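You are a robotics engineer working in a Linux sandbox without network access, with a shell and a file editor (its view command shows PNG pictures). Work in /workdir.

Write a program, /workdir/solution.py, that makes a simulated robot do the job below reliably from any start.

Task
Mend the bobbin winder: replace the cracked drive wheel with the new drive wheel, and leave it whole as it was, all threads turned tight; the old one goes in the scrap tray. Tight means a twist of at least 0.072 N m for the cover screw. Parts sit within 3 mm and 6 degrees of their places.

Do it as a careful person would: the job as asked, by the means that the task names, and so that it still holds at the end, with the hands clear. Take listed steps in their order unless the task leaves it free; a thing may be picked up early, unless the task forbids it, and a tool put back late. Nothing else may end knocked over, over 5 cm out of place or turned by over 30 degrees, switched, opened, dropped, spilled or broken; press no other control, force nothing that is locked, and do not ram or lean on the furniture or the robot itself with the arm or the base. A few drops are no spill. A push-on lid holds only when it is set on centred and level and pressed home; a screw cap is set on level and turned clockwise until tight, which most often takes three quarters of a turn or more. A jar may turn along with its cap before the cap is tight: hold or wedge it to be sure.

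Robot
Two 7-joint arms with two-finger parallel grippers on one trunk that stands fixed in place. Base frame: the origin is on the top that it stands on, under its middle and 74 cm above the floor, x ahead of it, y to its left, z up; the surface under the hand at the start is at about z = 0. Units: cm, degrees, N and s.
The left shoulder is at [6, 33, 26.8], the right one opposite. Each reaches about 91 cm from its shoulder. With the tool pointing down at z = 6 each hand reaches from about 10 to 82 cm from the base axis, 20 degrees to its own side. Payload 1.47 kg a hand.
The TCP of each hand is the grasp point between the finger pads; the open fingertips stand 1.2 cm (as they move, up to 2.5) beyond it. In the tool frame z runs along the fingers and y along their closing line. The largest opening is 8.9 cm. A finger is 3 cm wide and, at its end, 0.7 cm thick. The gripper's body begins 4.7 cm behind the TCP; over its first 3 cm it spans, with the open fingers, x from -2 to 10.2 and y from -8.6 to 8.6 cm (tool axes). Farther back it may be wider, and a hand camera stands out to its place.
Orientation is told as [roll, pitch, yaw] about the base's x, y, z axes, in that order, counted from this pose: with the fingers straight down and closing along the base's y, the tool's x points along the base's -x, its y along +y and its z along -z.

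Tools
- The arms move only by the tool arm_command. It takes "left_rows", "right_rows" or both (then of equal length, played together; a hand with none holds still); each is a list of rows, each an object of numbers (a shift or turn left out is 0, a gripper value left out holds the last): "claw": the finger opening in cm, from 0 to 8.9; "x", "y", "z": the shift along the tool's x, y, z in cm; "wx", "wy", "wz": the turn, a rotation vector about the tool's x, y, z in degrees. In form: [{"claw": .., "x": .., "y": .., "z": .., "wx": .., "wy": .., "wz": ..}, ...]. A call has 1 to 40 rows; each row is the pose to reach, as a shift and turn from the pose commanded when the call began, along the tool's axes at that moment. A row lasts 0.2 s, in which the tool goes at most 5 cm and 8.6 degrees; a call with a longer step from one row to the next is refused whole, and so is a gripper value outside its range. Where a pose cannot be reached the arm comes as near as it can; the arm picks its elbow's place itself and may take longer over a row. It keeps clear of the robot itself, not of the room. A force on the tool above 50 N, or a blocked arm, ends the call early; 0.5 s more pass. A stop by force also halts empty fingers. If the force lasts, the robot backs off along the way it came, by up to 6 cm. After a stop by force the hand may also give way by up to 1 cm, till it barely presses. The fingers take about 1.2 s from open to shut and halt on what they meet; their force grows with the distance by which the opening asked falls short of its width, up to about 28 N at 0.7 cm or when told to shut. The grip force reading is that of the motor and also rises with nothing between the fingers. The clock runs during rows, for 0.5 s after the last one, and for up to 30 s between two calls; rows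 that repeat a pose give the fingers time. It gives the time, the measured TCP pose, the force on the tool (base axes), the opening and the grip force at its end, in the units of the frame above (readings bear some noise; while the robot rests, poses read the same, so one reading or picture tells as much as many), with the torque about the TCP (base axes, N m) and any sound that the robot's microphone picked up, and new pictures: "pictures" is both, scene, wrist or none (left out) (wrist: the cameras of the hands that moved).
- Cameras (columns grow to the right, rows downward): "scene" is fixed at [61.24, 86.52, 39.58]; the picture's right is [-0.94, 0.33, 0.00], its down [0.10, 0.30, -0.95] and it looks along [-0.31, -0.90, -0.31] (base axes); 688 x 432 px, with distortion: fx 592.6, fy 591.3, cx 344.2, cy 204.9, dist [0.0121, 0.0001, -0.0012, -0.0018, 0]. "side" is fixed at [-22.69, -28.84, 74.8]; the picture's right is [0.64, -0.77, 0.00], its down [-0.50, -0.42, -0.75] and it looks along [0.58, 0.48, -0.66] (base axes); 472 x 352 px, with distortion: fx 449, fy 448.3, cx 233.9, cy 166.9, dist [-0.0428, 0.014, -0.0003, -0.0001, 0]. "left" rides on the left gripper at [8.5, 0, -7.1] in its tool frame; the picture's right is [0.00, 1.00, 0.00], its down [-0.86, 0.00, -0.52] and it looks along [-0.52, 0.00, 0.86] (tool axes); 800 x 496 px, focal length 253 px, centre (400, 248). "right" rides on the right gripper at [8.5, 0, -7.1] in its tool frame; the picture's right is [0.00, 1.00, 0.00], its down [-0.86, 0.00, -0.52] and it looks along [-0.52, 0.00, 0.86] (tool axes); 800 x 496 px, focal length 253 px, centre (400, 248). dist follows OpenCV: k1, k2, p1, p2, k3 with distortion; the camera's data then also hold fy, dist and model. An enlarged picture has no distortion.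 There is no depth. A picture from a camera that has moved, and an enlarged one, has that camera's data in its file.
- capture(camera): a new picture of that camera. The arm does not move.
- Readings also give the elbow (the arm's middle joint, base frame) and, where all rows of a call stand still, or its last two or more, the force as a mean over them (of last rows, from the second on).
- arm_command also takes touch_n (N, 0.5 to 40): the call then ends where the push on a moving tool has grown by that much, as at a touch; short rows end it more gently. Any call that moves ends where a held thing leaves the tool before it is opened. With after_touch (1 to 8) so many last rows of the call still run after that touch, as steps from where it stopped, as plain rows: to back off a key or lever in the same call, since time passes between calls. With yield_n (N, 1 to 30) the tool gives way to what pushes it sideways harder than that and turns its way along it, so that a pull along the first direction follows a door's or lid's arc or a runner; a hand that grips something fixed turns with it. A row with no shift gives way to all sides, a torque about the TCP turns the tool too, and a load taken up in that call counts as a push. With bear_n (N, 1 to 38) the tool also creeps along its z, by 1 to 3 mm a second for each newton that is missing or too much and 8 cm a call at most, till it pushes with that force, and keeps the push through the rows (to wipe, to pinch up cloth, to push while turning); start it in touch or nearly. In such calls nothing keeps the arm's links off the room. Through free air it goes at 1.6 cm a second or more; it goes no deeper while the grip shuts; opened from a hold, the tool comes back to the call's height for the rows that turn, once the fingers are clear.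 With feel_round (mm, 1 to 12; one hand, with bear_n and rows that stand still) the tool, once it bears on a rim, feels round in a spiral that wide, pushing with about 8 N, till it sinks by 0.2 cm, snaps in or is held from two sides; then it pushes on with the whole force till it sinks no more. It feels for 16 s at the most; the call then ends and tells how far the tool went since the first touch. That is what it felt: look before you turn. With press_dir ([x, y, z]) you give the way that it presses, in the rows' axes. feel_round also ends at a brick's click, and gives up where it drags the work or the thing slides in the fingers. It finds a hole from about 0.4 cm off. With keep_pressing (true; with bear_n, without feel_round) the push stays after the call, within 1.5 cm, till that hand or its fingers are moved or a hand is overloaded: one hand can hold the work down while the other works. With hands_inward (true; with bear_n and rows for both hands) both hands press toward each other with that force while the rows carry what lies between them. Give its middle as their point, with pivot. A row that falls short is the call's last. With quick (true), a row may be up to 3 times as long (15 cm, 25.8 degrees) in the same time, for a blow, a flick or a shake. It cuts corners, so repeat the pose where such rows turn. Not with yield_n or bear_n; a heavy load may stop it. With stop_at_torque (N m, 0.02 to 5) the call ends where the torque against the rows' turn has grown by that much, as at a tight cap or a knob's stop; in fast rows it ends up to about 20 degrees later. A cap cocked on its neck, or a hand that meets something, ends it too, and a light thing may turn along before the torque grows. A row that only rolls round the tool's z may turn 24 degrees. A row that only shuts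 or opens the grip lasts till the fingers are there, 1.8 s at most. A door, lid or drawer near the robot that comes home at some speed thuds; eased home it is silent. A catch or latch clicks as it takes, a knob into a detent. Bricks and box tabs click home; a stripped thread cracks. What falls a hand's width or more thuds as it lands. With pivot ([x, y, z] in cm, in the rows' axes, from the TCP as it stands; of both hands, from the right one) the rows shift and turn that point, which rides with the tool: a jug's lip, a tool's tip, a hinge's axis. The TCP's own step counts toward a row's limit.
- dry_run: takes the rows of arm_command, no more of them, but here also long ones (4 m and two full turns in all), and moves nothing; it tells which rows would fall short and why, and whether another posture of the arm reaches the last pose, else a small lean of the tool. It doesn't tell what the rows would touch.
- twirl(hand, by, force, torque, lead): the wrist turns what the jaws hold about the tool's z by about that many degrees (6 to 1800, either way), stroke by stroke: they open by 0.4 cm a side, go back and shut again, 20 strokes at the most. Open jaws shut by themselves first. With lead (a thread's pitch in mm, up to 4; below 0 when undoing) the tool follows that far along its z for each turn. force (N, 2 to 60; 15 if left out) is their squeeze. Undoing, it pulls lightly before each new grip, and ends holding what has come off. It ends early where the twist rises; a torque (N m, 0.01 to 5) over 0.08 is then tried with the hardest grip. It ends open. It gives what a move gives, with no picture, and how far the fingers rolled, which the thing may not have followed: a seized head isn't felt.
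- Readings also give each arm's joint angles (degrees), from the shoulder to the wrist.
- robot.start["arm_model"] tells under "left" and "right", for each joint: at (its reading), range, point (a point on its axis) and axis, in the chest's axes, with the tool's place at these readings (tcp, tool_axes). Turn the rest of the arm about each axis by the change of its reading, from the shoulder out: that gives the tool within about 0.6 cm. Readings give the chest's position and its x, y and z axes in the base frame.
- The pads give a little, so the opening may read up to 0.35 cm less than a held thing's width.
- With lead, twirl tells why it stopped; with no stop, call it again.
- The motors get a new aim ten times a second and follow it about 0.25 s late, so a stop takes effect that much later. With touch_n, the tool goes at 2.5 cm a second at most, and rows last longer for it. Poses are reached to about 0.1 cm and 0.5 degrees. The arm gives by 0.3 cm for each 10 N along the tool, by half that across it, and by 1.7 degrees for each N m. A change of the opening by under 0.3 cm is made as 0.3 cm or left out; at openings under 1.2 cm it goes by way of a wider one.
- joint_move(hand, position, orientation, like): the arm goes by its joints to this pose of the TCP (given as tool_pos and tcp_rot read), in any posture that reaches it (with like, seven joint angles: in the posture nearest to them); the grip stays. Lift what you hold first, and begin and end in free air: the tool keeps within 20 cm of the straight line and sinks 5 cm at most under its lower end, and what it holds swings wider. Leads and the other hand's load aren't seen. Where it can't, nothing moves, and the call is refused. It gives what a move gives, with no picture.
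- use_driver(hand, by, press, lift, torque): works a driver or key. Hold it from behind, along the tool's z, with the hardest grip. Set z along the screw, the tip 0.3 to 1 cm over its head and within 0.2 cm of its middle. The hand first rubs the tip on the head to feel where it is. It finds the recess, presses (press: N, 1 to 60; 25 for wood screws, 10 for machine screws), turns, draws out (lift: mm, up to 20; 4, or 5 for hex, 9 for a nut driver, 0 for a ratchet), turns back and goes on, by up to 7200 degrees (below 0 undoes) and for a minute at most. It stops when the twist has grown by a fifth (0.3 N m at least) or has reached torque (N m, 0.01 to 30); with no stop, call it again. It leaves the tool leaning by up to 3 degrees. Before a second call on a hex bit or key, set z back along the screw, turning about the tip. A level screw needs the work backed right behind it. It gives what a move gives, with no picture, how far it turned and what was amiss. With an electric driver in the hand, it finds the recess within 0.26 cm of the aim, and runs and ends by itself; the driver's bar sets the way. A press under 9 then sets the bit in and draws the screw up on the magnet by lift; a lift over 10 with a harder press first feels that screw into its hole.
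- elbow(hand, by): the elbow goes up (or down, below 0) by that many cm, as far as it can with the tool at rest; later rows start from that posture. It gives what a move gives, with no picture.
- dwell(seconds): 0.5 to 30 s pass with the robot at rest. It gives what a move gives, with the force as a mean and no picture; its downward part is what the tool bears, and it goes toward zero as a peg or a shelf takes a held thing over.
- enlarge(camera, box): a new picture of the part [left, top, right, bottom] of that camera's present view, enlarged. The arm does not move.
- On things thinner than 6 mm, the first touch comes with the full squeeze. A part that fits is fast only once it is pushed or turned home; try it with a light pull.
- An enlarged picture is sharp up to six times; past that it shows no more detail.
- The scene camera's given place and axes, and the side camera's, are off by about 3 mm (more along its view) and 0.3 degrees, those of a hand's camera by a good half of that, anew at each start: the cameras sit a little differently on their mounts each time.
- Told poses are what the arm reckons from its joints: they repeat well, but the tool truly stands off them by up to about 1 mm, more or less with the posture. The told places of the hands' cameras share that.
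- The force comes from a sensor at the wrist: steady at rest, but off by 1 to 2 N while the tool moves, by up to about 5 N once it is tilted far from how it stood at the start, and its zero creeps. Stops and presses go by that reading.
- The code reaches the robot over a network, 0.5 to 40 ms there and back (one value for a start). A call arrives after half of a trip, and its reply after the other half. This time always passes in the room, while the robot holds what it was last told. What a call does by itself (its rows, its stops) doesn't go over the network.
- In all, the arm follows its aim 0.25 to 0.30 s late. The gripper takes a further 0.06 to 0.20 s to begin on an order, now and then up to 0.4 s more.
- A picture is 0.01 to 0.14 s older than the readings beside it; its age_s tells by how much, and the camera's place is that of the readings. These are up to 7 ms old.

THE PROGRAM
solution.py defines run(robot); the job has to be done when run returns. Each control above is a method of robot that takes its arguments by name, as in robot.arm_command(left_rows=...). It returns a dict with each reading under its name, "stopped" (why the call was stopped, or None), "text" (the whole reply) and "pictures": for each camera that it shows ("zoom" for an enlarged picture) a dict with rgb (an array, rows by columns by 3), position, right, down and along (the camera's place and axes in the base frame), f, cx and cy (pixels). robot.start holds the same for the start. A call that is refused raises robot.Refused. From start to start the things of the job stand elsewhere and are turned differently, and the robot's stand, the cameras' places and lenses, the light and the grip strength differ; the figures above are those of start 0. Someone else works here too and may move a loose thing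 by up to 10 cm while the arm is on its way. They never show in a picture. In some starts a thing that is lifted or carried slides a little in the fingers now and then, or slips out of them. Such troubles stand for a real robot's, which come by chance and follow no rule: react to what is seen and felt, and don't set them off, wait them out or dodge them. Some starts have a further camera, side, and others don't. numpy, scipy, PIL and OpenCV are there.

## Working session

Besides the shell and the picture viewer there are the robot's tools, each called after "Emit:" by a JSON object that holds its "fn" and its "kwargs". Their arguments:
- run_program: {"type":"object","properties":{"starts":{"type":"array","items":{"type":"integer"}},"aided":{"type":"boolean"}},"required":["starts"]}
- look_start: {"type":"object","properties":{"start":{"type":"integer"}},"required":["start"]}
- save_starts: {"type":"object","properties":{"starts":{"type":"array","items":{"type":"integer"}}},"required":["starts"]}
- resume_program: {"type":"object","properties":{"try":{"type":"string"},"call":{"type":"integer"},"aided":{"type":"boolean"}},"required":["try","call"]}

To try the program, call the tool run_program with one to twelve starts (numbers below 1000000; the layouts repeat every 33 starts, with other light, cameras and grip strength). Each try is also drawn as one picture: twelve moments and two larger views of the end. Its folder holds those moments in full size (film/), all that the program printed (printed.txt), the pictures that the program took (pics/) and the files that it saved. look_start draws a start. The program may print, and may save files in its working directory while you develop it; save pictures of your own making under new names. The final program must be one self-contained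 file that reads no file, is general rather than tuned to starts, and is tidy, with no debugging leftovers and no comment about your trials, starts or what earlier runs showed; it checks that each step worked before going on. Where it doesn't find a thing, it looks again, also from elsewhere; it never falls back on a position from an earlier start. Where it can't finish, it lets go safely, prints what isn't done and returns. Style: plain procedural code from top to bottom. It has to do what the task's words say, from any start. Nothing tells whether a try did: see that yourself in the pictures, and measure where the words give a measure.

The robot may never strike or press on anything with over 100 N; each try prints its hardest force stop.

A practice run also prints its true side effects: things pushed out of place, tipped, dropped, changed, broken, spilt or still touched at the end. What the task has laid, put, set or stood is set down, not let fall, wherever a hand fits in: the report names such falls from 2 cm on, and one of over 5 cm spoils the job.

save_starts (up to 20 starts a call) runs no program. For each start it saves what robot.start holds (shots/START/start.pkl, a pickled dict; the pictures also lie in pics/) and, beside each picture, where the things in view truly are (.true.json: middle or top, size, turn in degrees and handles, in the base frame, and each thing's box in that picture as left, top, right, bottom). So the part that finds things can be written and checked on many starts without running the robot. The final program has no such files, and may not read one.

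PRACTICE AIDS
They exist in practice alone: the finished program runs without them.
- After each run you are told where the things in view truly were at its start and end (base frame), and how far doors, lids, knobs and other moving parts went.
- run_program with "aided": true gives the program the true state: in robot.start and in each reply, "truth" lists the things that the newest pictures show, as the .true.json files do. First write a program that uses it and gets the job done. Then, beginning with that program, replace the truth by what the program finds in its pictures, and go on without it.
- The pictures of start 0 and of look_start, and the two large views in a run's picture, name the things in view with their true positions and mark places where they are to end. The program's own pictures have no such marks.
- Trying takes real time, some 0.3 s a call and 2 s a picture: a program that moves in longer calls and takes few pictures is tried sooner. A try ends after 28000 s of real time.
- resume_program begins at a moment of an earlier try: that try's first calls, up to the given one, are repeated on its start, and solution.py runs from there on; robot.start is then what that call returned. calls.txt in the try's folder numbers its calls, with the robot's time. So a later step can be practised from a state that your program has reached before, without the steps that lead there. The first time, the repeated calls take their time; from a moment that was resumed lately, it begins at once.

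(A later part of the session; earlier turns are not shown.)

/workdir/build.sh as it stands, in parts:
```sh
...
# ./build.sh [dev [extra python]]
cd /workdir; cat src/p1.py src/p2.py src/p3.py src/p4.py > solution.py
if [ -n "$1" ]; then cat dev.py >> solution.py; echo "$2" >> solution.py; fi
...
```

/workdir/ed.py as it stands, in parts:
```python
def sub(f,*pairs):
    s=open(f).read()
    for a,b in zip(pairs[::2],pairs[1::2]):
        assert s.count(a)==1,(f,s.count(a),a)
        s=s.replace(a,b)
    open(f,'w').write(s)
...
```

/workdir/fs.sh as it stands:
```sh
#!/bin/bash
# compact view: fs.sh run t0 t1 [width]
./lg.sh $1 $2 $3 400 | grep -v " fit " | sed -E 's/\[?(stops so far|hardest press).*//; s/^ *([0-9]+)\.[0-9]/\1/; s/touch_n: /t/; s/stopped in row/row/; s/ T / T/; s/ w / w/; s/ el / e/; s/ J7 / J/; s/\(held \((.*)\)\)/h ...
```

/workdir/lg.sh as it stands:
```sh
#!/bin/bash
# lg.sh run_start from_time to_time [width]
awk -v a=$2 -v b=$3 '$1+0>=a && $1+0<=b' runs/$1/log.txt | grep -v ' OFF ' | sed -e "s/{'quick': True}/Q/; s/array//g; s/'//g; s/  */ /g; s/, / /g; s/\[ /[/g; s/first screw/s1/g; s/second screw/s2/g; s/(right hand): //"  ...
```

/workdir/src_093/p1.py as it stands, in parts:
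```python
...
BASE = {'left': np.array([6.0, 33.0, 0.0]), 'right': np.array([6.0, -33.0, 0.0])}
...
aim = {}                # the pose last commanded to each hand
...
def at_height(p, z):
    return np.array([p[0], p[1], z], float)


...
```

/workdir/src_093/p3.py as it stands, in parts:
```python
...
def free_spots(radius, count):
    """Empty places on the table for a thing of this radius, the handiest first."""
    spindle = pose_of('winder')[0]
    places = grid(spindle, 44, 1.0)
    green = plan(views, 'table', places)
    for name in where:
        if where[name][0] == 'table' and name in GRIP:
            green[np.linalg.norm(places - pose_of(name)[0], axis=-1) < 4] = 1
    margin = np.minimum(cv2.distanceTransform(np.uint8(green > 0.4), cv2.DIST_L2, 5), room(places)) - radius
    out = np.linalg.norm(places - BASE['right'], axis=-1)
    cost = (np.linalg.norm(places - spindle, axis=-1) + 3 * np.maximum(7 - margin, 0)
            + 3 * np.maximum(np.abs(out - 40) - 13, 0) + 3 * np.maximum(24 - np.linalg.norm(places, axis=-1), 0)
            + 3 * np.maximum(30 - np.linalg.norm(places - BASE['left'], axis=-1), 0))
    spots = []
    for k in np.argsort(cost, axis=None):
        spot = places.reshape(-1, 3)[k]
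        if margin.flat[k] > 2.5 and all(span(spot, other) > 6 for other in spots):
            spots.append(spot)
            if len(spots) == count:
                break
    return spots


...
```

```bash
cd /workdir && ./fs.sh 093_start211 405 440 200 | head -20; grep -n "fit" runs/093_start211/log.txt | awk '$2>440 && $2<526' | cut -c1-260 | head -30; grep " l " runs/093_start168/log.txt | tail -2 | cut -c1-150
```

```text
405 #277 r 13 Q [31.75 -1.12 6.0] [-0.1 -11.8 -120.1] F [0.3 -0.3 -0.5] T-0.01 w1.75 e54 J-8 h[31.79 -1.01 2.11] 
408 #279 r 11 {t3} [31.68 -1.09 3.87] [-0.2 -11.8 -120.1] F [0.2 0.1 0.2] T-0.01 w1.75 e54 J-9 h[31.72 -0.97 -0.02] row 11 TOUCH 
409 #280 r 1 [31.68 -1.09 3.86] [-0.2 -11.8 -120.1] F [0.3 -0.1 -0.3] T-0.01 w3.36 e54 J-9 
410 #281 r 2 [32.32 -0.14 9.24] [-0.1 -11.8 -120.1] F [0.6 0.0 -0.7] T-0.02 w3.36 e55 J-8 
410 #282 > take new wheel 
411 #285 r 1 Q [31.66 -0.93 11.59] [0.2 -0.1 -120.0] F [0.1 -0.3 -0.5] T0.0 w3.36 e56 J-8 
411 #286 measured new wheel True [31.71 -0.98 0.01] -120.1 [4.9 4.9] []
412 #288 r 1 Q [31.68 -0.97 7.74] [0.1 -0.3 -120.1] F [0.3 -0.2 -0.3] T0.0 w3.36 e56 J-9 
413 #290 r 1 [31.71 -1.03 5.22] [-0.2 0.1 -120.1] F [0.0 -0.5 -0.3] T0.01 w3.36 e55 J-10 
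414 #291 r 4 {t5} [31.71 -1.02 3.56] [-0.2 0.2 -120.0] F [0.2 0.0 -0.2] T0.0 w3.36 e55 J-11 
416 #292 r 1 [31.7 -1.02 3.65] [-0.2 0.2 -120.0] F [0.3 -0.4 0.1] T0.02 w1.75 e55 J-11 
417 #293 r 6 {t12} [31.74 -0.98 5.79] [-0.1 0.2 -120.0] F [0.2 -0.2 -0.5] T0.0 w1.75 e55 J-10 h[31.75 -0.95 2.15] 
420 #296 r 7 Q [21.04 -15.42 18.62] [-0.2 0.1 -107.9] F [0.3 -0.2 -0.7] T0.0 w1.75 e49 J-17 h[21.04 -15.39 14.98] 
420 #297 measured winder True [21.77 -12.85 0.05] -82.9 [4.9 4.9] []
421 #299 r 1 Q [21.8 -12.88 17.2] [-0.2 0.1 -107.9] F [0.3 -0.4 -0.7] T0.01 w1.75 e52 J-16 h[21.8  -12.85 13.56] 
421 #301 r 1 [21.84 -12.92 15.7] [-0.2 0.2 -108.0] F [0.1 -0.2 -0.4] T0.0 w1.75 e52 J-16 h[21.8  -12.86 12.08] 
426 #303 r 33 {t4} [21.82 -12.88 12.03] [-0.3 0.1 -107.9] F [-0.1 0.0 -0.6] T0.0 w1.75 e54 J-15 h[21.77 -12.82 8.41] row 20 TOUCH 
433 #304 r 4 {bear_n: 9 feel_round: 3} [21.78 -12.97 9.47] [-0.4 0.7 -108.0] F [-0.3 0.0 0.6] T0.0 w1.75 e54 J-16 h[21.74 -12.88 5.85] row 4 it sank and bears again or is held from two sides; the comm
434 #305 r 1 [21.78 -12.97 9.47] [-0.5 0.7 -108.0] F [-0.1 0.2 0.1] T0.0 w3.36 e54 J-16 
435 #306 r 2 [21.86 -13.03 15.02] [-0.4 0.8 -108.0] F [0.2 0.0 -0.1] T0.0 w3.36 e52 J-16 
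387: 448.6 #322   fit 038_winder [0. 0. 0.] {'winder': 0.92, 'new wheel': 0.98, 'body': 0.79, 'all': 0.93, 'count': 270.0} ('winder', array([-0.04, -0.03,  0.  , -0.  , -0.  ,  0.05])) ('new wheel', array([0.02, 0.01, 0.01]))
390: 450.6 #325   fit 039_cover [0. 0. 0.] {'cover': 0.96, 'all': 0.96, 'count': 167.0} ('cover', array([ 0.02, -0.01, -0.02, -0.12, -0.11,  0.09]))
391: 450.6 #325   fit 039_cover [0. 0. 0.] {'cover': 0.97, 'all': 0.97, 'count': 168.0} ('cover', array([ 0.01, -0.01, -0.02, -0.11, -0.13,  0.1 ]))
408: 499.7 #345   fit 040_cover [0. 0. 0.] {'cover': 0.97, 'all': 0.97, 'count': 187.0} ('cover', array([-0.02, -0.01,  0.07,  0.19,  0.11,  0.09]))
411: 502.5 #350   fit 041_cover [0. 0. 0.] {'cover': 0.96, 'all': 0.96, 'count': 184.0} ('cover', array([-0.06, -0.09,  0.03,  0.  , -0.  ,  0.15]))
419: 511.5 #361   fit 042_winder [0. 0. 0.] {'winder': 0.9, 'new wheel': 0.98, 'body': 1.0, 'all': 0.94, 'count': 286.0} ('winder', array([-0.29,  0.08,  0.02, -0.  , -0.  ,  1.67]))
422: 512.6 #364   fit 043_cover [0. 0. 0.] {'cover': 0.92, 'all': 0.92, 'count': 160.0} ('cover', array([ 0.  ,  0.04, -0.04,  0.14, -0.38,  0.15]))
423: 512.6 #364   fit 043_cover [0. 0. 0.] {'cover': 0.91, 'all': 0.91, 'count': 159.0} ('cover', array([-0.  ,  0.04, -0.03,  0.16, -0.41,  0.15]))
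426: 521.4 #368   fit 044_winder [0. 0. 0.] {'winder': 0.95, 'body': 0.95, 'cover': 0.81, 'all': 0.86, 'count': 212.0} ('winder', array([-0.  , -0.02,  0.02, -0.03, -0.09, -0.15])) ('cover', array([ 0.04, -0.01, -0.02, -0.09, -0.18,  0.04]))
427: 521.4 #368   fit 044_winder [0.  0.2 0. ] {'winder': 0.94, 'body': 0.95, 'cover': 0.81, 'all': 0.86, 'count': 211.0} ('winder', array([-0.  , -0.02,  0.02, -0.03, -0.08, -0.15])) ('cover', array([ 0.04, -0.01, -0.02, -0.09, -0.19,  0.04]))
428: 521.4 #368   fit 044_winder [ 0.  -0.2  0. ] {'winder': 0.95, 'body': 0.95, 'cover': 0.81, 'all': 0.86, 'count': 212.0} ('winder', array([-0.  , -0.02,  0.02, -0.03, -0.09, -0.15])) ('cover', array([ 0.04, -0.01, -0.02, -0.09, -0.19,  0.04]))
429: 521.4 #368   fit 044_winder [0.2 0.  0. ] {'winder': 0.94, 'body': 0.95, 'cover': 0.82, 'all': 0.86, 'count': 212.0} ('winder', array([-0.  , -0.02,  0.02, -0.03, -0.08, -0.15])) ('cover', array([ 0.04, -0.01, -0.02, -0.09, -0.19,  0.04]))
430: 521.4 #368   fit 044_winder [-0.2  0.   0. ] {'winder': 0.95, 'body': 0.95, 'cover': 0.81, 'all': 0.86, 'count': 212.0} ('winder', array([-0.  , -0.02,  0.02, -0.03, -0.09, -0.15])) ('cover', array([ 0.04, -0.01, -0.02, -0.09, -0.19,  0.04]))
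431: 521.4 #368   fit 044_winder [0.2 0.2 0. ] {'winder': 0.94, 'body': 0.95, 'cover': 0.81, 'all': 0.86, 'count': 211.0} ('winder', array([-0.  , -0.02,  0.02, -0.03, -0.08, -0.15])) ('cover', array([ 0.04, -0.01, -0.02, -0.09, -0.19,  0.04]))
432: 521.4 #368   fit 044_winder [ 0.2 -0.2  0. ] {'winder': 0.91, 'body': 0.95, 'cover': 0.81, 'all': 0.85, 'count': 209.0} ('winder', array([-0.  , -0.03,  0.02, -0.04, -0.08, -0.15])) ('cover', array([ 0.04, -0.01, -0.02, -0.09, -0.19,  0.04]))
433: 521.4 #368   fit 044_winder [-0.2  0.2  0. ] {'winder': 0.92, 'body': 0.95, 'cover': 0.81, 'all': 0.85, 'count': 210.0} ('winder', array([-0.  , -0.03,  0.02, -0.04, -0.08, -0.15])) ('cover', array([ 0.04, -0.01, -0.02, -0.09, -0.19,  0.04]))
434: 521.4 #368   fit 044_winder [-0.2 -0.2  0. ] {'winder': 0.94, 'body': 0.95, 'cover': 0.82, 'all': 0.86, 'count': 212.0} ('winder', array([-0.  , -0.02,  0.02, -0.03, -0.08, -0.15])) ('cover', array([ 0.04, -0.01, -0.02, -0.09, -0.19,  0.04]))
437: 525.5 #371   fit 045_cover [0. 0. 0.] {'cover': 0.95, 'all': 0.95, 'count': 163.0} ('cover', array([-0.09,  0.04,  0.04, -0.18,  0.45,  0.06]))
  78.2 #69     l 2  [17.04, -4.66, 16.2] [-0.3, -45.3, -19.0] F [-1.1, 1.0, -0.8] T -0.06 w 0.0 el 55 J7 -72 ('held', array([29.29, -9.04, 18.33]))  
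  83.5 #73     l 9 {'quick': True} [31.97, 18.11, 41.96] [0.3, 12.3, 150.2] F [-0.3, 0.7, 0.2] T 0.0 w 0.0 el 52 J7 -14 ('held', array([ 41.49, -41.79
```

```bash
cd /workdir && cat src/p1.py
```

```text
"""Mend the bobbin winder: take it apart, swap the drive wheel, and put it together again.

The right hand does the work and looks with its own camera before every grasp and every fit.
The left hand holds the winder down while the collar is pulled. Units: cm, degrees, N, N m.
A pose is a pair of a position and a rotation matrix in the base frame.
"""
import itertools

import cv2
import numpy as np
from scipy.spatial.transform import Rotation

UP = np.array([0.0, 0.0, 1.0])
ZERO = np.zeros(3)
LEVEL = np.eye(3)
DOWN = np.diag([-1.0, 1.0, -1.0])
BASE = {'left': np.array([6.0, 33.0, 0.0]), 'right': np.array([6.0, -33.0, 0.0])}
LENS_PLACE = np.array([8.5, 0.0, -7.1])
LENS_AXES = np.array([[0.0, -0.856, -0.517], [1.0, 0.0, 0.0], [0.0, -0.517, 0.856]])

SPINDLE_TIP = 11.04
SCREWS = {'first screw': 4.4, 'second screw': -4.4}
THREAD, PITCH = 6 * 360, 0.07
SEAT = {'old wheel': 5.82, 'new wheel': 5.82, 'cover': 5.5, 'collar': 8.54, 'bobbin': 9.39, 'driver': 0.5}
HEAD_TIGHT, HEAD_FREE = 8.8, 9.25    # heights of a screw's top
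RECESS, SCREW_LENGTH = 0.32, 1.6
PRESS = 0.33                        # how far the screwdriver's tip is aimed under the floor of a recess
POST_TOP, COVER_TOP = 8.12, 8.4
STAND_TOP = 3.98
HOLDERS = [('stand', (-6, 0, 4.9)), ('stand', (-3.5, 0, 4.9)), ('collar', (0, 0, 1.6))]     # for a screw's top
SCREW_LEANS = (-13, -18)            # these keep the hand clear of the screwdriver in its stand
TRAY_FLOOR = 0.4
TIGHT = 0.15                        # the twist to reach: twice what counts as tight
SURE_MATCH, GOOD_MATCH, FAIR_MATCH = 0.8, 0.65, 0.45    # shares of a thing's edges that a picture shows
FIXED = (0, 0, 0, 0, 0, 0)
TRIES = 6
SLIPPED = 'left the tool'           # how the robot tells that the fingers have lost a thing
LOOKOUTS = [(0, 32), (50, 32), (-35, 32), (25, 48), (75, 36, -40), (10, 24)]
NUDGES = np.array(sorted(itertools.product((0, 0.5, -0.5), (0, 0.5, -0.5), [0]), key=np.linalg.norm))

now = {}                # the newest readings, and the robot itself
aim = {}                # the pose last commanded to each hand
where = {}              # for each thing, what it rests on or is held by, and its pose on that
lost = set()            # the things that have fallen, and lie no one knows how
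views = []              # the first wide pictures of the table
unwound = dict.fromkeys(SCREWS, 0)      # how far each screw is turned out
twisted = {}            # for each thing, how far the hand's yaw on it was from the thing's own heading
mount = np.zeros(6)     # how the right camera sits off its told place: shift, then turn


class Mishap(Exception):
    """A step did not work out."""


class Cramped(Mishap):
    """A hand cannot get where it is needed."""


# ---------------------------------------------------------------- geometry

def unit(v):
    return v / np.linalg.norm(v, axis=-1, keepdims=True)


def turn(vector):
    return Rotation.from_rotvec(vector, degrees=True).as_matrix()


def rotvec(matrix):
    return Rotation.from_matrix(matrix).as_rotvec(degrees=True)


def spin(angle):
    return turn([0, 0, angle])


def wrap(angle):
    return (angle + 180) % 360 - 180


def heading(v):
    return np.degrees(np.arctan2(v[1], v[0]))


def span(a, b):
    """Distance between two points, seen from above."""
    return float(np.hypot(a[0] - b[0], a[1] - b[1]))


def at_height(p, z):
    return np.array([p[0], p[1], z], float)


def attitude(yaw, lean=0.0):
    """Tool axes with the fingers down, leaned about their closing line."""
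    return spin(yaw) @ turn([0, lean, 0]) @ DOWN


def yaw_of(axes):
    return heading(axes[:, 1]) - 90


def tilt_of(axes):
    return np.degrees(np.arccos(np.clip(axes[2, 2], -1, 1)))


def fingertip(width):
    """How far the fingertips stand beyond the TCP at this opening."""
    return np.sqrt(5.5 ** 2 - (width / 2 - 0.9) ** 2) - 3.0


def compose(a, b):
    return a[0] + a[1] @ b[0], a[1] @ b[1]


def inverse(a):
    return -a[0] @ a[1], a[1].T


def raised(pose, by):
    return pose[0] + by * UP, pose[1]


def drawn_back(pose, by):
    """A tool's pose, drawn back along the fingers; raised instead where they lie rather level."""
    return (pose[0] - by * pose[1][:, 2], pose[1]) if tilt_of(pose[1]) > 135 else raised(pose, by)


def tool_pose(hand='right'):
    axes = Rotation.from_euler('xyz', now[hand + '_tcp_rot'], degrees=True).as_matrix() @ DOWN
    return np.array(now[hand + '_tool_pos'], float), axes


def pose_of(name, changes=()):
    """A thing's pose in the base frame, with trial changes to it and to what it rests on."""
    if name in ('table', 'hand'):
        return tool_pose() if name == 'hand' else (ZERO, LEVEL)
    support, at, axes = where[name]
    if name in changes:
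        at, axes = at + changes[name][:3], turn(changes[name][3:]) @ axes
    return compose(pose_of(support, changes), (at, axes))


def attach(name, support, pose=None):
    """Note that a thing now rests on this support, at this pose in the base frame."""
    where[name] = (support, *compose(inverse(pose_of(support)), pose or pose_of(name)))


def lose(name):
    attach(name, 'table')
    lost.add(name)


def is_lying(name):
    return tilt_of(pose_of(name)[1]) > 25


def family(name):
    """A thing and all that rests on it."""
    return [name] + [member for other in where if where[other][0] == name for member in family(other)]


def in_hand():
    return next((name for name in where if where[name][0] == 'hand'), None)


def slant():
    """How far the held thing is from upright in the fingers; below 0 where its top is toward the camera."""
    axes = DOWN @ where[in_hand()][2]
    return tilt_of(axes) * (1 if axes[0, 2] > 0.1 or abs(axes[1, 2]) > 0.25 else -1)


# ---------------------------------------------------------------- shapes of the things

def lathe(at, axes, profile, rings=(), sides=()):
    """A round solid; rings (r, z, points) and sides (r, z0, z1, points) are its visible edges."""
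    return dict(at=at, axes=axes, profile=np.array(profile, float), rings=rings, sides=sides)


def block(at, axes, low, high, edges=False, wall=np.inf):
    """A box; with a wall's thickness it is hollow and open below."""
    return dict(at=at, axes=axes, low=np.array(low, float), high=np.array(high, float), edges=edges, wall=wall)


def hole(at, axes, r):
    """The rim of a hole in a level face."""
    return lathe(at, axes, [(r, -0.1), (r, 0)], [(r, 0.001, 20)])


def bobbin(at, axes):
    profile = [(1.283, 0), (1.283, 0.14), (1.177, 0.141), (1.177, 1.069), (1.283, 1.07), (1.283, 1.16)]
    rings = [(1.283, 0.14, 40), (1.283, 1.07, 40), (1.283, 1.161, 50), (0.314, 1.161, 20)]
    return [lathe(at, axes, profile, rings)]


def collar(at, axes):
    profile = [(1.511, 0.02), (1.511, 0.826), (1.465, 0.889)]
    rings = [(1.511, 0.02, 50), (1.511, 0.826, 50), (1.465, 0.89, 30), (0.305, 0.89, 24)]
    return [lathe(at, axes, profile, rings, [(1.511, 0.2, 0.7, 3)])]


def wheel(at, axes):
    profile = [(2, 0), (2.2, 0.2), (2.2, 0.7), (2, 0.9), (0.9, 0.911), (0.9, 2), (0.8, 2.1)]
    rings = [(2.2, 0.2, 50), (2.2, 0.7, 30), (1.712, 0.912, 60), (0.8, 2.101, 20), (0.433, 2.101, 24),
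             (1.712, -0.001, 60), (0.433, -0.001, 24)]
    return [lathe(at, axes, profile, rings, [(0.9, 1.1, 1.9, 4)])]


def cover(at, axes):
    holes = [hole(at + axes @ [x, 0, 2.9], axes, r) for x, r in ((0, 0.48), (-4.4, 0.31), (4.4, 0.31))]
    return [block(at, axes, [-5.41, -2.9, 0], [5.41, 2.9, 2.9], True, 0.3),
            block(at, axes @ DOWN, [-5.11, -2.6, -2.6], [5.11, 2.6, 0], True, 0), *holes]


def screw(at, axes):
    """A screw, with its origin in the middle of the head's top."""
    profile = [(0.17, -SCREW_LENGTH), (0.25, -1.49), (0.25, -0.431), (0.432, -0.43), (0.432, -0.1), (0.37, 0)]
    rings = [(0.432, -0.43, 24), (0.432, -0.1, 14), (0.37, 0.001, 24), (0.285, 0.001, 24), (0.25, -1.49, 24)]
    return [lathe(at, axes, profile, rings, [(0.432, -0.35, -0.15, 2), (0.25, -1.4, -0.5, 10)])]


def driver(at, axes):
    """The screwdriver, with its origin at the tip."""
    profile = [(0.06, 0), (0.24, 0.35), (0.24, 1.1), (0.3, 1.413), (0.3, 6.969), (0.59, 6.97),
               (1.257, 7.471), (1.257, 14.1), (1.1, 14.45)]
    rings = [(0.3, 1.413, 30), (1.257, 7.471, 50), (1.103, 14.451, 50)]
    return [lathe(at, axes, profile, rings, [(0.3, 1.6, 6, 20), (1.292, 7.9, 13.7, 14)])]


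def stand(at, axes):
    """The screwdriver's stand, with its origin on the table under the screwdriver's hole."""
    holes = [hole(at + axes @ [x, 0, STAND_TOP], axes, r) for x, r in ((0, 0.376), (-3.5, 0.312), (-6, 0.312))]
    return [block(at, axes, [-7.49, -2.48, 0], [2.5, 2.48, STAND_TOP], True), *holes]


def winder(at, axes):
    """The bare winder's works, with the origin on the table under the spindle."""
    spindle = lathe(at, axes, [(0.415, 5.5), (0.415, 8.51), (0.283, 8.56), (0.283, 10.94), (0.183, SPINDLE_TIP)],
                    [(0.283, 10.94, 24), (0.183, SPINDLE_TIP + 0.001, 16), (0.415, 8.51, 16)], [(0.283, 8.8, 10.7, 10)])
    posts = [lathe(at + x * axes[:, 0], axes, [(0.55, 5.5), (0.55, 8.02), (0.45, POST_TOP)],
                   [(0.245, POST_TOP + 0.001, 20), (0.55, 8.02, 20)], [(0.55, 6, 7.8, 4)]) for x in SCREWS.values()]
    pinion = lathe(at + 2.755 * axes[:, 0], axes, [(0.495, 5.5), (0.495, 6.8), (0.355, 6.96)], [(0.355, 6.961, 14)])
    return [spindle, *posts, pinion]


def body(at, axes):
    """The winder's body: a box whose rounded top edges show as outlines against the table."""
    rims = [lathe(at + axes @ start, axes @ turn(swing), [(0.5, 0), (0.5, length)], sides=[(0.5, 1, length - 1, n)])
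            for start, swing, length, n in (([-6.5, 5.5, 5], [0, 90, 0], 19, 24), ([-6.5, -5.5, 5], [0, 90, 0], 19, 24),
                                            ([-6.5, 5.5, 5], [90, 0, 0], 11, 12), ([12.5, 5.5, 5], [90, 0, 0], 11, 12))]
    return [*rims, block(at, axes, [-7, -6, 0], [13, 6, 5]), block(at, axes, [-6.5, -5.5, 0], [12.5, 5.5, 5.49])]


def fingers(at, axes):
    half, tip = now['right_width'] / 2, fingertip(now['right_width']) + 0.05
    return [block(at, axes, [-1.55, half - 0.05, -5], [1.55, half + 1.3, tip]),
            block(at, axes, [-1.55, -half - 1.3, -5], [1.55, 0.05 - half, tip])]


SHAPE = {'bobbin': bobbin, 'collar': collar, 'old wheel': wheel, 'new wheel': wheel, 'cover': cover,
         'first screw': screw, 'second screw': screw, 'driver': driver, 'stand': stand,
         'winder': winder, 'body': body}


def bounds(name, axes):
    """The low and high corners of the box round a thing that is turned this way about its origin."""
    solid = SHAPE[name](ZERO, LEVEL)[0]
    if 'profile' in solid:
        points = [(r * np.cos(a), r * np.sin(a), z) for r, z in solid['profile'] for a in np.arange(24) * np.pi / 12]
    else:
        points = list(itertools.product(*zip(solid['low'], solid['high'])))
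    return (points @ axes.T).min(0), (points @ axes.T).max(0)


def size_of(name, axes=LEVEL):
    return np.ptp(bounds(name, axes), axis=0)


def middle_of(name, axes):
    """The way from the origin of a thing that is turned this way to its middle, or to that of its handle."""
    return np.mean(bounds(name, axes), axis=0) + 3.5 * (name == 'driver') * axes[:, 2]


def resting(name, at, axes):
    """The pose of a thing that is turned this way and lies with its middle over a place."""
    return at - at_height(middle_of(name, axes), bounds(name, axes)[0][2]), axes


# How each thing looks from above: patches of (colour, height, middle, half size, from, to), where
# from and to bound the distance from the rectangle of that half size.
ROUND = (0, 0)
SIGNS = {
    'winder': [('cream', 5.5, (3, 0), (10, 6), -1.6, -0.3), ('table', 5.5, (3, 0), (10, 6), 0.4, 2),
               ('red', 5.6, (10.2, 3), ROUND, -1, 1.4)],
    'tray': [('red', 1.6, ROUND, (5.5, 4.5), -2.5, 0), ('not red', 1.6, ROUND, (5.5, 4.5), 0.4, 1.5),
             ('table', 1.6, ROUND, (5.5, 4.5), 0.4, 2.5)],
    'stand': [('yellow', 15, ROUND, ROUND, -1, 1.1), ('yellow', 8.3, ROUND, ROUND, -1, 1.1),
              ('wood', STAND_TOP, (-2.5, 0), (5, 2.5), -3, 0),
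              ('table', STAND_TOP, (-2.5, 0), (5, 2.5), 0.4, 2)],
    'driver': [('yellow', 1.3, ROUND, (3.5, 1.2), -2, 0), ('not yellow', 1.3, ROUND, (3.5, 1.2), 0.3, 1.2)],
    'leaflet': [('table', 0, (0, -1.5), (21, 1.4), -2, 0), ('not table', 0, (0, 1.5), (21, 1.4), -2, 0),
                ('not table', 0, (0, 9.6), (21, 9.6), -10, 0), ('table', 0, (0, 9.6), (21, 9.6), 0, 3)],
    'new wheel': [('not table', 0.9, ROUND, ROUND, -1, 1.3), ('not table', 0.9, ROUND, ROUND, 1.3, 1.9),
                  ('not dark', 1.3, ROUND, ROUND, -1, 1.3),
                  *[('table', 0.6, 3.4 * spin(angle)[:2, 0], ROUND, -1, 0.7) for angle in range(0, 360, 45)]],
}
HEADINGS = {'winder': range(0, 360, 4), 'tray': range(0, 180, 6), 'stand': range(0, 360, 8),
            'driver': range(0, 180, 3), 'leaflet': range(-180, 0, 3), 'new wheel': [0]}

# What a thing may fall on, as colour and height, and the turns in which it may then lie.
FLOORS = {'table': ('table', 0.0), 'tray': ('red', TRAY_FLOOR), 'winder': ('cream', 5.5), 'cover': ('grey', 2.9),
          'stand': ('wood', STAND_TOP)}
RESTS = {name: [(0, -tilt, 0) for tilt in tilts] + [(90, 0, 0), (-90, 0, 0)] * (name == 'cover')
         for names, tilts in ((['bobbin', 'collar'], (0, 90)), (['old wheel', 'new wheel'], (0, 90, 135, 180)),
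                              (['cover'], (0, 90, 180, 270)), (['driver'], [90]), (SCREWS, [78])) for name in names}

# The room that each thing takes: boxes of (middle, half size, height).
BULK = {
    'winder': [((3, 0), (10, 6), 5.5), (ROUND, (0.3, 0.3), SPINDLE_TIP), (ROUND, (5, 0.6), 8.2)],
    'body': [((10.2, 3), (0.4, 0.4), 11), ((10.2, 3), (1.6, 1.6), 5.8), ((10.2, -3), (1, 1), 9.5)],
    'cover': [(ROUND, (5.4, 2.9), 2.9)],
    'first screw': [(ROUND, (0.45, 0.45), 0)],
    'second screw': [(ROUND, (0.45, 0.45), 0)],
    'collar': [(ROUND, (1.4, 1.4), 0.9)],
    'bobbin': [(ROUND, (1.2, 1.2), 1.2)],
    'old wheel': [(ROUND, (2, 2), 2.1)],
    'new wheel': [(ROUND, (2, 2), 2.1)],
    'driver': [(ROUND, (1.3, 1.3), 14.6)],
    'stand': [((-2.5, 0), (5, 2.5), STAND_TOP), ((-2.5, 0), (7.5, 1.5), 0.7)],
    'tray': [(ROUND, (5.5, 4.5), TRAY_FLOOR), *[((x, 0), (0.2, 4.5), 2.2) for x in (-5.3, 5.3)],
             *[((0, y), (5.5, 0.2), 2.2) for y in (-4.3, 4.3)]],
    'leaflet': [((0, 9.65), (22, 9.65), 26.5)],
    'wall': [((0, 50), (200, 50), 200)],
}

# How each thing is held: its width, the fingertips' height over its foot, and the opening beforehand.
GRIP = {'bobbin': (2.56, 0.22, 4.6), 'collar': (3.0, 0.16, 4.8), 'cover': (5.8, 1.0, 8.0),
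        'old wheel': (1.8, 1.1, 3.4), 'new wheel': (1.8, 1.1, 3.4), 'driver': (2.6, 9.8, 5.0),
        'first screw': (0.88, -0.8, 2.0), 'second screw': (0.88, -0.8, 2.0)}
```

```bash
cd /workdir && for r in 080 088 090 092 093; do grep -h "Trying again\|Also\|Stopped" runs/${r}_*/printed.txt; done | sed 's/Not done.*//; s/first screw\|second screw/screw/' | sort | uniq -c | sort -rn | cut -c1-150; cat src/p2.py
```

```text
     12 Trying again: the hand cannot get at the winder.
      7 Trying again: the fingers did not close on the new wheel.
      5 Trying again: the screw is nowhere to be seen.
      5 Trying again: the hand cannot get at the stand.
      5 Trying again: the hand cannot get at the new wheel.
      4 Trying again: the collar slipped out of the fingers.
      4 Trying again: cannot get a good look at the cover.
      4 Trying again: cannot get a good hold of the collar.
      3 Trying again: the screw slipped out of the fingers.
      3 Trying again: the screw has swung in the fingers.
      3 Trying again: the cover slipped out of the fingers.
      2 Trying again: the screw does not come free.
      2 Trying again: the right hand cannot get there.
      2 Trying again: the fingers did not close on the screw.
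      2 Stopped: the hand cannot get at the winder. 
      1 Trying again: the screw is not in its hole.
      1 Trying again: the screw does not go into its hole.
      1 Trying again: the right arm cannot reach down there.
      1 Trying again: the new wheel slipped out of the fingers.
      1 Trying again: the hand cannot get at the cover.
      1 Trying again: the fingers do not get down round the new wheel.
      1 Trying again: the driver does not come free.
      1 Trying again: the cover does not go down to its seat.
      1 Trying again: cannot get a good look at the collar.
      1 Stopped: the screw is nowhere to be seen. 
      1 Stopped: the hand cannot get at the stand. 
      1 Stopped: the hand cannot get at the screw. 
      1 Stopped: the hand cannot get at the new wheel. 
      1 Stopped: cannot get a good look at the cover. 
      1 Stopped: cannot get a good hold of the collar. 
# ---------------------------------------------------------------- finding things by colour

def camera(picture, change=0):
    """The camera of a picture; the right one is corrected by what is known of its mount."""
    offset = (mount + change) * (picture['hand'] == 'right')
    u, _, vt = np.linalg.svd(np.column_stack([picture['right'], picture['down'], picture['along']]))
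    axes = u @ vt
    return dict(eye=picture['position'] + axes @ offset[:3], axes=axes @ turn(offset[3:]), f=picture['f'],
                middle=np.array([picture['cx'], picture['cy']]) - 0.5, size=picture['rgb'].shape[1::-1])


def project(cam, points):
    d = (points - cam['eye']) @ cam['axes']
    return cam['middle'] + cam['f'] * d[..., :2] / np.maximum(d[..., 2:], 1e-3)


def sample(image, pixels, border=cv2.BORDER_REPLICATE):
    flat = np.clip(pixels, -9, 9999).astype(np.float32).reshape(len(pixels), -1, 2)
    values = cv2.remap(image, flat, None, cv2.INTER_LINEAR, borderMode=border)
    return values.reshape(pixels.shape[:-1] + image.shape[2:])


def colours(picture):
    """How much each pixel is of each named colour, judged against the green of the table."""
    if 'colours' not in picture:
        r, g, b = np.log(cv2.GaussianBlur(picture['rgb'].astype(np.float32), (0, 0), 0.8) + 3).transpose(2, 0, 1)
        u, v = r - g, b - g
        counts, us, vs = np.histogram2d(u[g > 3.5], v[g > 3.5], 40, [[-0.44, -0.04]] * 2)
        counts = cv2.GaussianBlur(counts, (0, 0), 1.5)
        peaks = (counts == cv2.dilate(counts, np.ones((7, 7)))) * counts
        i, j = np.unravel_index((peaks * us[:-1, None] ** 4 * vs[:-1] ** 2).argmax(), counts.shape)
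        u, v = u - np.float32(us[i] + 0.005), v - np.float32(vs[j] + 0.005)
        off = np.hypot(u, v)
        light = g - (np.median(g[off < 0.04]) if (off < 0.04).any() else np.median(g))
        gleam = g - cv2.medianBlur(np.uint8(45 * g + 0.5), int(picture['f'] / 7) | 1) / np.float32(45)
        speckle = cv2.GaussianBlur(np.minimum(np.abs(gleam), 0.25), (0, 0), picture['f'] / 250)

        def above(x, limit, soft):
            return np.clip((x - limit) / soft + 0.5, 0, 1)
        picture['colours'] = {
            'table': above(-off, -0.085, 0.06),
            'dark': above(-light, 0.45, 0.4) * above(-u, -0.4, 0.1),
            'cream': above(-np.hypot(u - 0.2, v - 0.04), -0.1, 0.06) * above(light, -0.1, 0.3),
            'grey': above(-np.hypot(u - 0.12, v - 0.17), -0.11, 0.06) * above(-speckle, -0.12, 0.06),
            'red': above(u, 0.5, 0.2) * above(v, -0.16, 0.1),
            'wood': above(u, 0.34, 0.1) * above(-v, 0.05, 0.08) * above(v, -0.65, 0.2),
            'yellow': above(-v, 0.35, 0.2) * above(-u, -0.5, 0.1)}
    return picture['colours']


def grid(middle, reach, step):
    """Places on the table within a square around the middle."""
    line = np.arange(-round(reach / step), round(reach / step) + 1) * step
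    x, y = np.meshgrid(middle[0] + line, middle[1] + line, indexing='ij')
    return np.dstack([x, y, 0 * x])


def plan(pictures, kind, places):
    """How much each place shows a colour in any of the pictures, or with 'not', in none."""
    found = np.max([sample(colours(picture)[kind.split()[-1]], project(camera(picture), places), cv2.BORDER_CONSTANT)
                    for picture in pictures], axis=0)
    return 1 - found if kind.startswith('not') else found


def box_distance(local, middle, half):
    d = np.abs(local[..., :2] - middle) - half
    return np.linalg.norm(np.maximum(d, 0), axis=-1) + np.minimum(d.max(-1), 0)


def search(pictures, name, middle, reach):
    """The best match of a thing's colour patches near the middle, as (score, pose)."""
    size = max(np.hypot(*np.abs(mid) + half) + far for _, _, mid, half, _, far in SIGNS[name])
    step = float(np.clip(size / 26, reach / 250, 1.0))
    places, stamp = grid(middle, reach + size, step), grid(ROUND, size, step)
    maps = [plan(pictures, kind, places + z * UP) for kind, z, *_ in SIGNS[name]]
    near = np.hypot(places[..., 0] - middle[0], places[..., 1] - middle[1]) < reach
    best = -1.0, None
    for yaw in HEADINGS[name]:
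        score = near.astype(np.float32)
        for found, (_, _, mid, half, inner, outer) in zip(maps, SIGNS[name]):
            d = box_distance(stamp @ spin(yaw), mid, half)
            patch = np.clip(np.minimum(d - inner, outer - d) / step + 0.5, 0, 1).astype(np.float32)
            score *= cv2.filter2D(found, -1, patch / patch.sum())
        k = np.unravel_index(score.argmax(), score.shape)
        if score[k] > best[0]:
            best = float(score[k]), (places[k], spin(yaw))
    return best


def strays(picture, name):
    """The places where a picture shows something unknown of about this thing's size, the likeliest first."""
    def meet(pixels, z):
        rays = np.c_[(pixels - cam['middle']) / cam['f'], np.ones(len(pixels))] @ cam['axes'].T
        return cam['eye'] + rays * (z - cam['eye'][2]) / np.minimum(rays[:, 2:], -0.1)

    def is_over_support(points):
        at, axes = pose_of(support)
        return support == 'table' or box_distance((points - at) @ axes, *BULK[support][0][:2]) < -0.3
    cam, shown, own, found = camera(picture), colours(picture), family(name), []
    for support, (kind, height) in FLOORS.items():
        floor = pose_of(support)[0][2] + height
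        mask = np.uint8(shown['yellow'] > 0.5 if name == 'driver' else shown[kind] < 0.5)[::2, ::2]
        for z in np.arange(floor + 0.5, 16) if name != 'driver' else ():
            points = meet(2 * np.c_[columns, rows], z)
            mask[rows, columns] = (room(points, own) > 0.3) & (z > floor + 1 or is_over_support(points))
        _, _, stats, middles = cv2.connectedComponentsWithStats(mask.copy())
        for count, at in zip(stats[1:, cv2.CC_STAT_AREA], meet(2 * middles[1:], floor + size_of(name).min() / 2)):
            area = count * (2 * (at - cam['eye']) @ cam['axes'][:, 2] / cam['f']) ** 2
            misfit = abs(np.log(area / np.sort(size_of(name))[1:].prod() / 0.7))
            if misfit < 1.4 and support not in (name, *lost) and is_over_support(at) and room(at, own) > 0:
                found.append((misfit + span(at, pose_of(name)[0]) / 15 + (room(at, own) < 0.8), at_height(at, floor)))
    return [at for _, at in sorted(found, key=lambda stray: stray[0]) if visible(picture['fingers'], at[None], cam)[0]]


# ---------------------------------------------------------------- measuring things by their edges

def outline(solid, eye):
    """Points on a solid's edges, with the edges' directions."""
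    points, along = [np.zeros((0, 3))], [np.zeros((0, 3))]
    for r, z, n in solid.get('rings', ()):
        a = np.linspace(0, 2 * np.pi, n, endpoint=False)
        points.append(np.c_[r * np.cos(a), r * np.sin(a), np.full(n, z)])
        along.append(np.c_[-np.sin(a), np.cos(a), np.zeros(n)])
    ex, ey, _ = (eye - solid['at']) @ solid['axes']
    for r, z0, z1, n in solid.get('sides', ()):
        for side in (-1, 1):
            a = np.arctan2(ey, ex) + side * np.arccos(r / max(r, np.hypot(ex, ey)))
            points.append(np.c_[np.full(n, r * np.cos(a)), np.full(n, r * np.sin(a)), np.linspace(z0, z1, n)])
            along.append(np.tile(UP, (n, 1)))
    if solid.get('edges'):
        (x0, y0, z0), (x1, y1, z1) = solid['low'], solid['high']
        corners = [(x0, y0), (x1, y0), (x1, y1), (x0, y1)]
        for i, corner in enumerate(corners):
            for a, b, n in (((*corners[i - 1], z1), (*corner, z1), 30 if i % 2 else 24),
                            ((*corners[i - 1], z0), (*corner, z0), 14), ((*corner, z0), (*corner, z1), 5)):
                points.append(np.linspace(a, b, n + 2)[1:-1])
                along.append(np.tile(unit(np.subtract(b, a)), (n, 1)))
    return solid['at'] + np.vstack(points) @ solid['axes'].T, np.vstack(along) @ solid['axes'].T


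def solids_of(names, changes=()):
    return [solid for name in names if name in SHAPE for solid in SHAPE[name](*pose_of(name, changes))]


def outlines(names, eye, changes=()):
    """The edge points of these things, with their directions and the name of the thing for each."""
    parts = [(*outline(solid, eye), name) for name in names for solid in solids_of([name], changes)]
    points, along, owners = zip(*parts)
    return np.vstack(points), np.vstack(along), np.repeat(owners, [len(part) for part in points])


def inside(solid, points):
    q = (points - solid['at']) @ solid['axes']
    if 'profile' in solid:
        r, z = solid['profile'].T
        return np.hypot(q[..., 0], q[..., 1]) < np.interp(q[..., 2], z, r, 0, 0) - 0.004
    low, high, wall = solid['low'], solid['high'], solid['wall']
    within = np.all((q > low + 0.004) & (q < high - 0.004), axis=-1)
    within[within] = np.any((q[within] < low + (wall, wall, 0)) | (q[within] > high - wall), axis=-1)
    return within


def visible(solids, points, cam):
    depths = np.r_[np.arange(0.03, 1, 0.04), np.arange(1, 4, 0.08), np.arange(4, 18, 0.25)]
    rays = points[:, None] + unit(cam['eye'] - points)[:, None] * depths[:, None]
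    pixels = project(cam, points)
    clear = np.all((pixels > 4) & (pixels < np.array(cam['size']) - 5), axis=1)
    for solid in solids:
        clear[clear] = ~inside(solid, rays[clear]).any(1)
    return clear


def tone(picture):
    """The smoothed picture, with its dark parts brought up. Also notes how grainy it is."""
    if 'tone' not in picture:
        smooth = cv2.GaussianBlur(np.sqrt(picture['rgb'].astype(np.float32) / 255 + 0.01), (0, 0), 0.9)
        picture['tone'] = smooth
        picture['grain'] = float(np.median(np.linalg.norm(smooth[2::5, ::5] - smooth[:-2:5, ::5], axis=-1)) / 2)
    return picture['tone']


def nearest_edges(picture, pixels, tangents, reach):
    """For each pixel, how far across its edge the picture has one, and how clear that one is."""
    normals = tangents @ [[0, 1], [-1, 0]]
    d = np.arange(-reach - 1, reach + 1.01, 0.5)
    line = pixels[:, None, None] + d[:, None, None] * normals[:, None, None]
    values = sample(tone(picture), line + np.array([[-2], [0], [2]]) * tangents[:, None, None]).mean(2)
    d, slope = d[3:-3], np.linalg.norm(values[:, 4:] - values[:, :-4], axis=-1) / 2
    before, here, after = slope[:, :-2], slope[:, 1:-1], slope[:, 2:]
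    peak = (here >= before) & (here > after)
    k = np.arange(len(pixels)), np.argmax(peak * np.sqrt(here) * np.exp(-0.8 * (d / reach) ** 2), axis=1)
    shift = 0.25 * (after[k] - before[k]) / (np.abs(2 * here[k] - before[k] - after[k]) + 1e-9)
    clearness = peak[k] * np.clip((here[k] - picture['grain']) / 0.016, 0, 1) ** 2
    return d[k[1]] + np.clip(shift, -0.25, 0.25), clearness, normals


def motions(name, points, owners, cam, changes):
    """How the edge points move, as the camera sees them, with each of a thing's six freedoms."""
    if name == 'mount':
        origin, frame, share = cam['eye'], cam['axes'], -1
    else:
        origin, frame = pose_of(name, changes)[0], pose_of(where[name][0], changes)[1]
        share = np.isin(owners, family(name))[:, None]
    return ([share * axis + 0 * points for axis in frame.T]
            + [share * np.cross(np.radians(axis), points - origin) for axis in frame.T])


def fit(pictures, slacks, start=ZERO, reaches=(0.35, 0.2, 0.12, 0.07, 0.04)):
    """Adjust the poses of things until their edges lie on those of the pictures.

    slacks tells for each thing how far it may be off in shift and turn; start is a first change for
    the first of them. Returns the changes, and for each thing the share of its edges that was found.
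    """
    names = [name for name in slacks if name != 'mount']
    prior = (np.concatenate(list(slacks.values())) + 1e-4) ** -2
    x = np.r_[start, np.zeros(len(prior) - len(start))]
    changes = dict(zip(slacks, x.reshape(-1, 6)))
    for reach in reaches:
        solids, rows = solids_of(where, changes), []
        for picture in pictures:
            cam = camera(picture, changes.get('mount', 0))
            points, along, owners = outlines(names, cam['eye'], changes)
            clear = visible(solids + picture['fingers'], points, cam)
            if clear.sum() < 10:
                return changes, dict.fromkeys(names + ['all', 'count'], 0.0)
            points, along, owners = points[clear], along[clear], owners[clear]
            pixels = project(cam, points)
            tangents = unit(project(cam, points + 0.01 * along) - pixels + 1e-9)
            window = max(3, round(reach * cam['f'] / np.linalg.norm(points.mean(0) - cam['eye'])))
            gap, weight, normals = nearest_edges(picture, pixels, tangents, window)
            moves = np.array([move for name in slacks for move in motions(name, points, owners, cam, changes)])
            slopes = ((project(cam, points + 1e-3 * moves) - pixels) * normals).sum(-1).T / 1e-3
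            rows.append((slopes, gap, weight, owners))
        slopes, gaps, weights, owners = map(np.concatenate, zip(*rows))
        step = 0 * x
        for scale in np.geomspace(window, max(0.8, window / 5), 6):
            w = weights / (1 + ((gaps - slopes @ step) / scale) ** 2) ** 2 / (4 * scale ** 2)
            step = np.linalg.solve(slopes.T @ (slopes * w[:, None]) + np.diag(prior), slopes.T @ (w * gaps) - prior * x)
        x += step
    found = (weights > 0.03) & (np.abs(gaps - slopes @ step) < 1.5)
    shares = {name: found[owners == name].sum() / max(12, np.sum(owners == name)) for name in names}
    return changes, dict(shares, all=found.sum() / max(40, len(found)), count=found.sum())


def best_shift(picture, name, shifts, changes=(), blur=0.0):
    """The shift that lays a thing's edges best on the picture's, and by what factor it stands out."""
    cam = camera(picture)
    points, along, _ = outlines([name], cam['eye'], changes)
    clear = visible(solids_of([name, where[name][0]], changes), points, cam)
    if clear.sum() < 10:
        return ZERO, 0.0
    points, along = points[clear], along[clear]
    across = unit(project(cam, points + 0.01 * along) - project(cam, points)) @ [[0, 1], [-1, 0]]
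    across *= max(1.0, blur * cam['f'] / np.linalg.norm(points[0] - cam['eye']))
    pixels = project(cam, points + shifts[:, None])
    slopes = np.linalg.norm(sample(tone(picture), pixels + across) - sample(tone(picture), pixels - across), axis=-1)
    scores = np.sqrt(slopes).mean(1)
    return shifts[scores.argmax()], scores.max() / np.median(scores)


def detail(picture):
    """How much each pixel lies within fine, sharp detail, such as a screw's thread."""
    if 'detail' not in picture:
        logs = cv2.GaussianBlur(np.log(picture['rgb'].astype(np.float32) + 12), (0, 0), 1.5)
        fine = logs - cv2.GaussianBlur(logs, (0, 0), 6)
        slope = np.sqrt((cv2.Sobel(fine, -1, 1, 0) ** 2 + cv2.Sobel(fine, -1, 0, 1) ** 2).sum(-1))
        sharp = np.clip(slope / max(np.median(slope), 0.03) / 2 - 1.4, 0, 1)
        picture['detail'] = cv2.erode(cv2.dilate(sharp, np.ones((7, 7))), np.ones((13, 13)))
    return picture['detail']


def best_silhouette(picture, pose, shifts):
    """The shift that lays a screw best over fine detail with plain ground round it, and how well that fits."""
    cam, middle = camera(picture), pose[0] - SCREW_LENGTH / 2 * pose[1][:, 2]
    line = unit(middle - cam['eye'])
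    side = unit(np.cross(line, pose[1][:, 2]))
    points = middle + grid(ROUND, 1.3, 0.13) @ [side, np.cross(side, line), line]
    covered = inside(screw(*pose)[0], points[:, :, None] + np.arange(-1, 1, 0.05)[:, None] * line).any(-1)
    border = ~covered & (cv2.distanceTransform(np.uint8(~covered), cv2.DIST_L2, 5) < 3.1)
    within, around = (sample(detail(picture), project(cam, points[part] + shifts[:, None])).mean(1)
                      for part in (covered, border))
    scores = within * (1 - around)
    return shifts[scores.argmax()], scores.max()


def adopt(changes):
    for name, change in changes.items():
        if name == 'mount':
            mount[:] += change
        else:
            support, at, axes = where[name]
            where[name] = support, at + change[:3], turn(change[3:]) @ axes
```

```bash
cd /workdir && grep -l -i "crack[s ]*[^e]" runs/09[23]_*/log.txt | head; grep -oh "heard:[^]]*" runs/09[23]_*/log.txt | sed 's/[0-9.]\+/N/g' | sort | uniq -c | sort -rn | head -12 | cut -c1-170
python3 - <<'E'
from ed import sub
sub('src/p3.py', """            + 3 * np.maximum(30 - np.linalg.norm(places - BASE['left'], axis=-1), 0))
""", """            + 3 * np.maximum(30 - np.linalg.norm(places - BASE['left'], axis=-1), 0)
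            + np.maximum(21 - np.linalg.norm(places - at_height(aim['left'][0], 0), axis=-1), 0))
""")
E
./build.sh dev ""
```

```text
     15 heard: snap'
     15 heard: pop'
2099 solution.py
```

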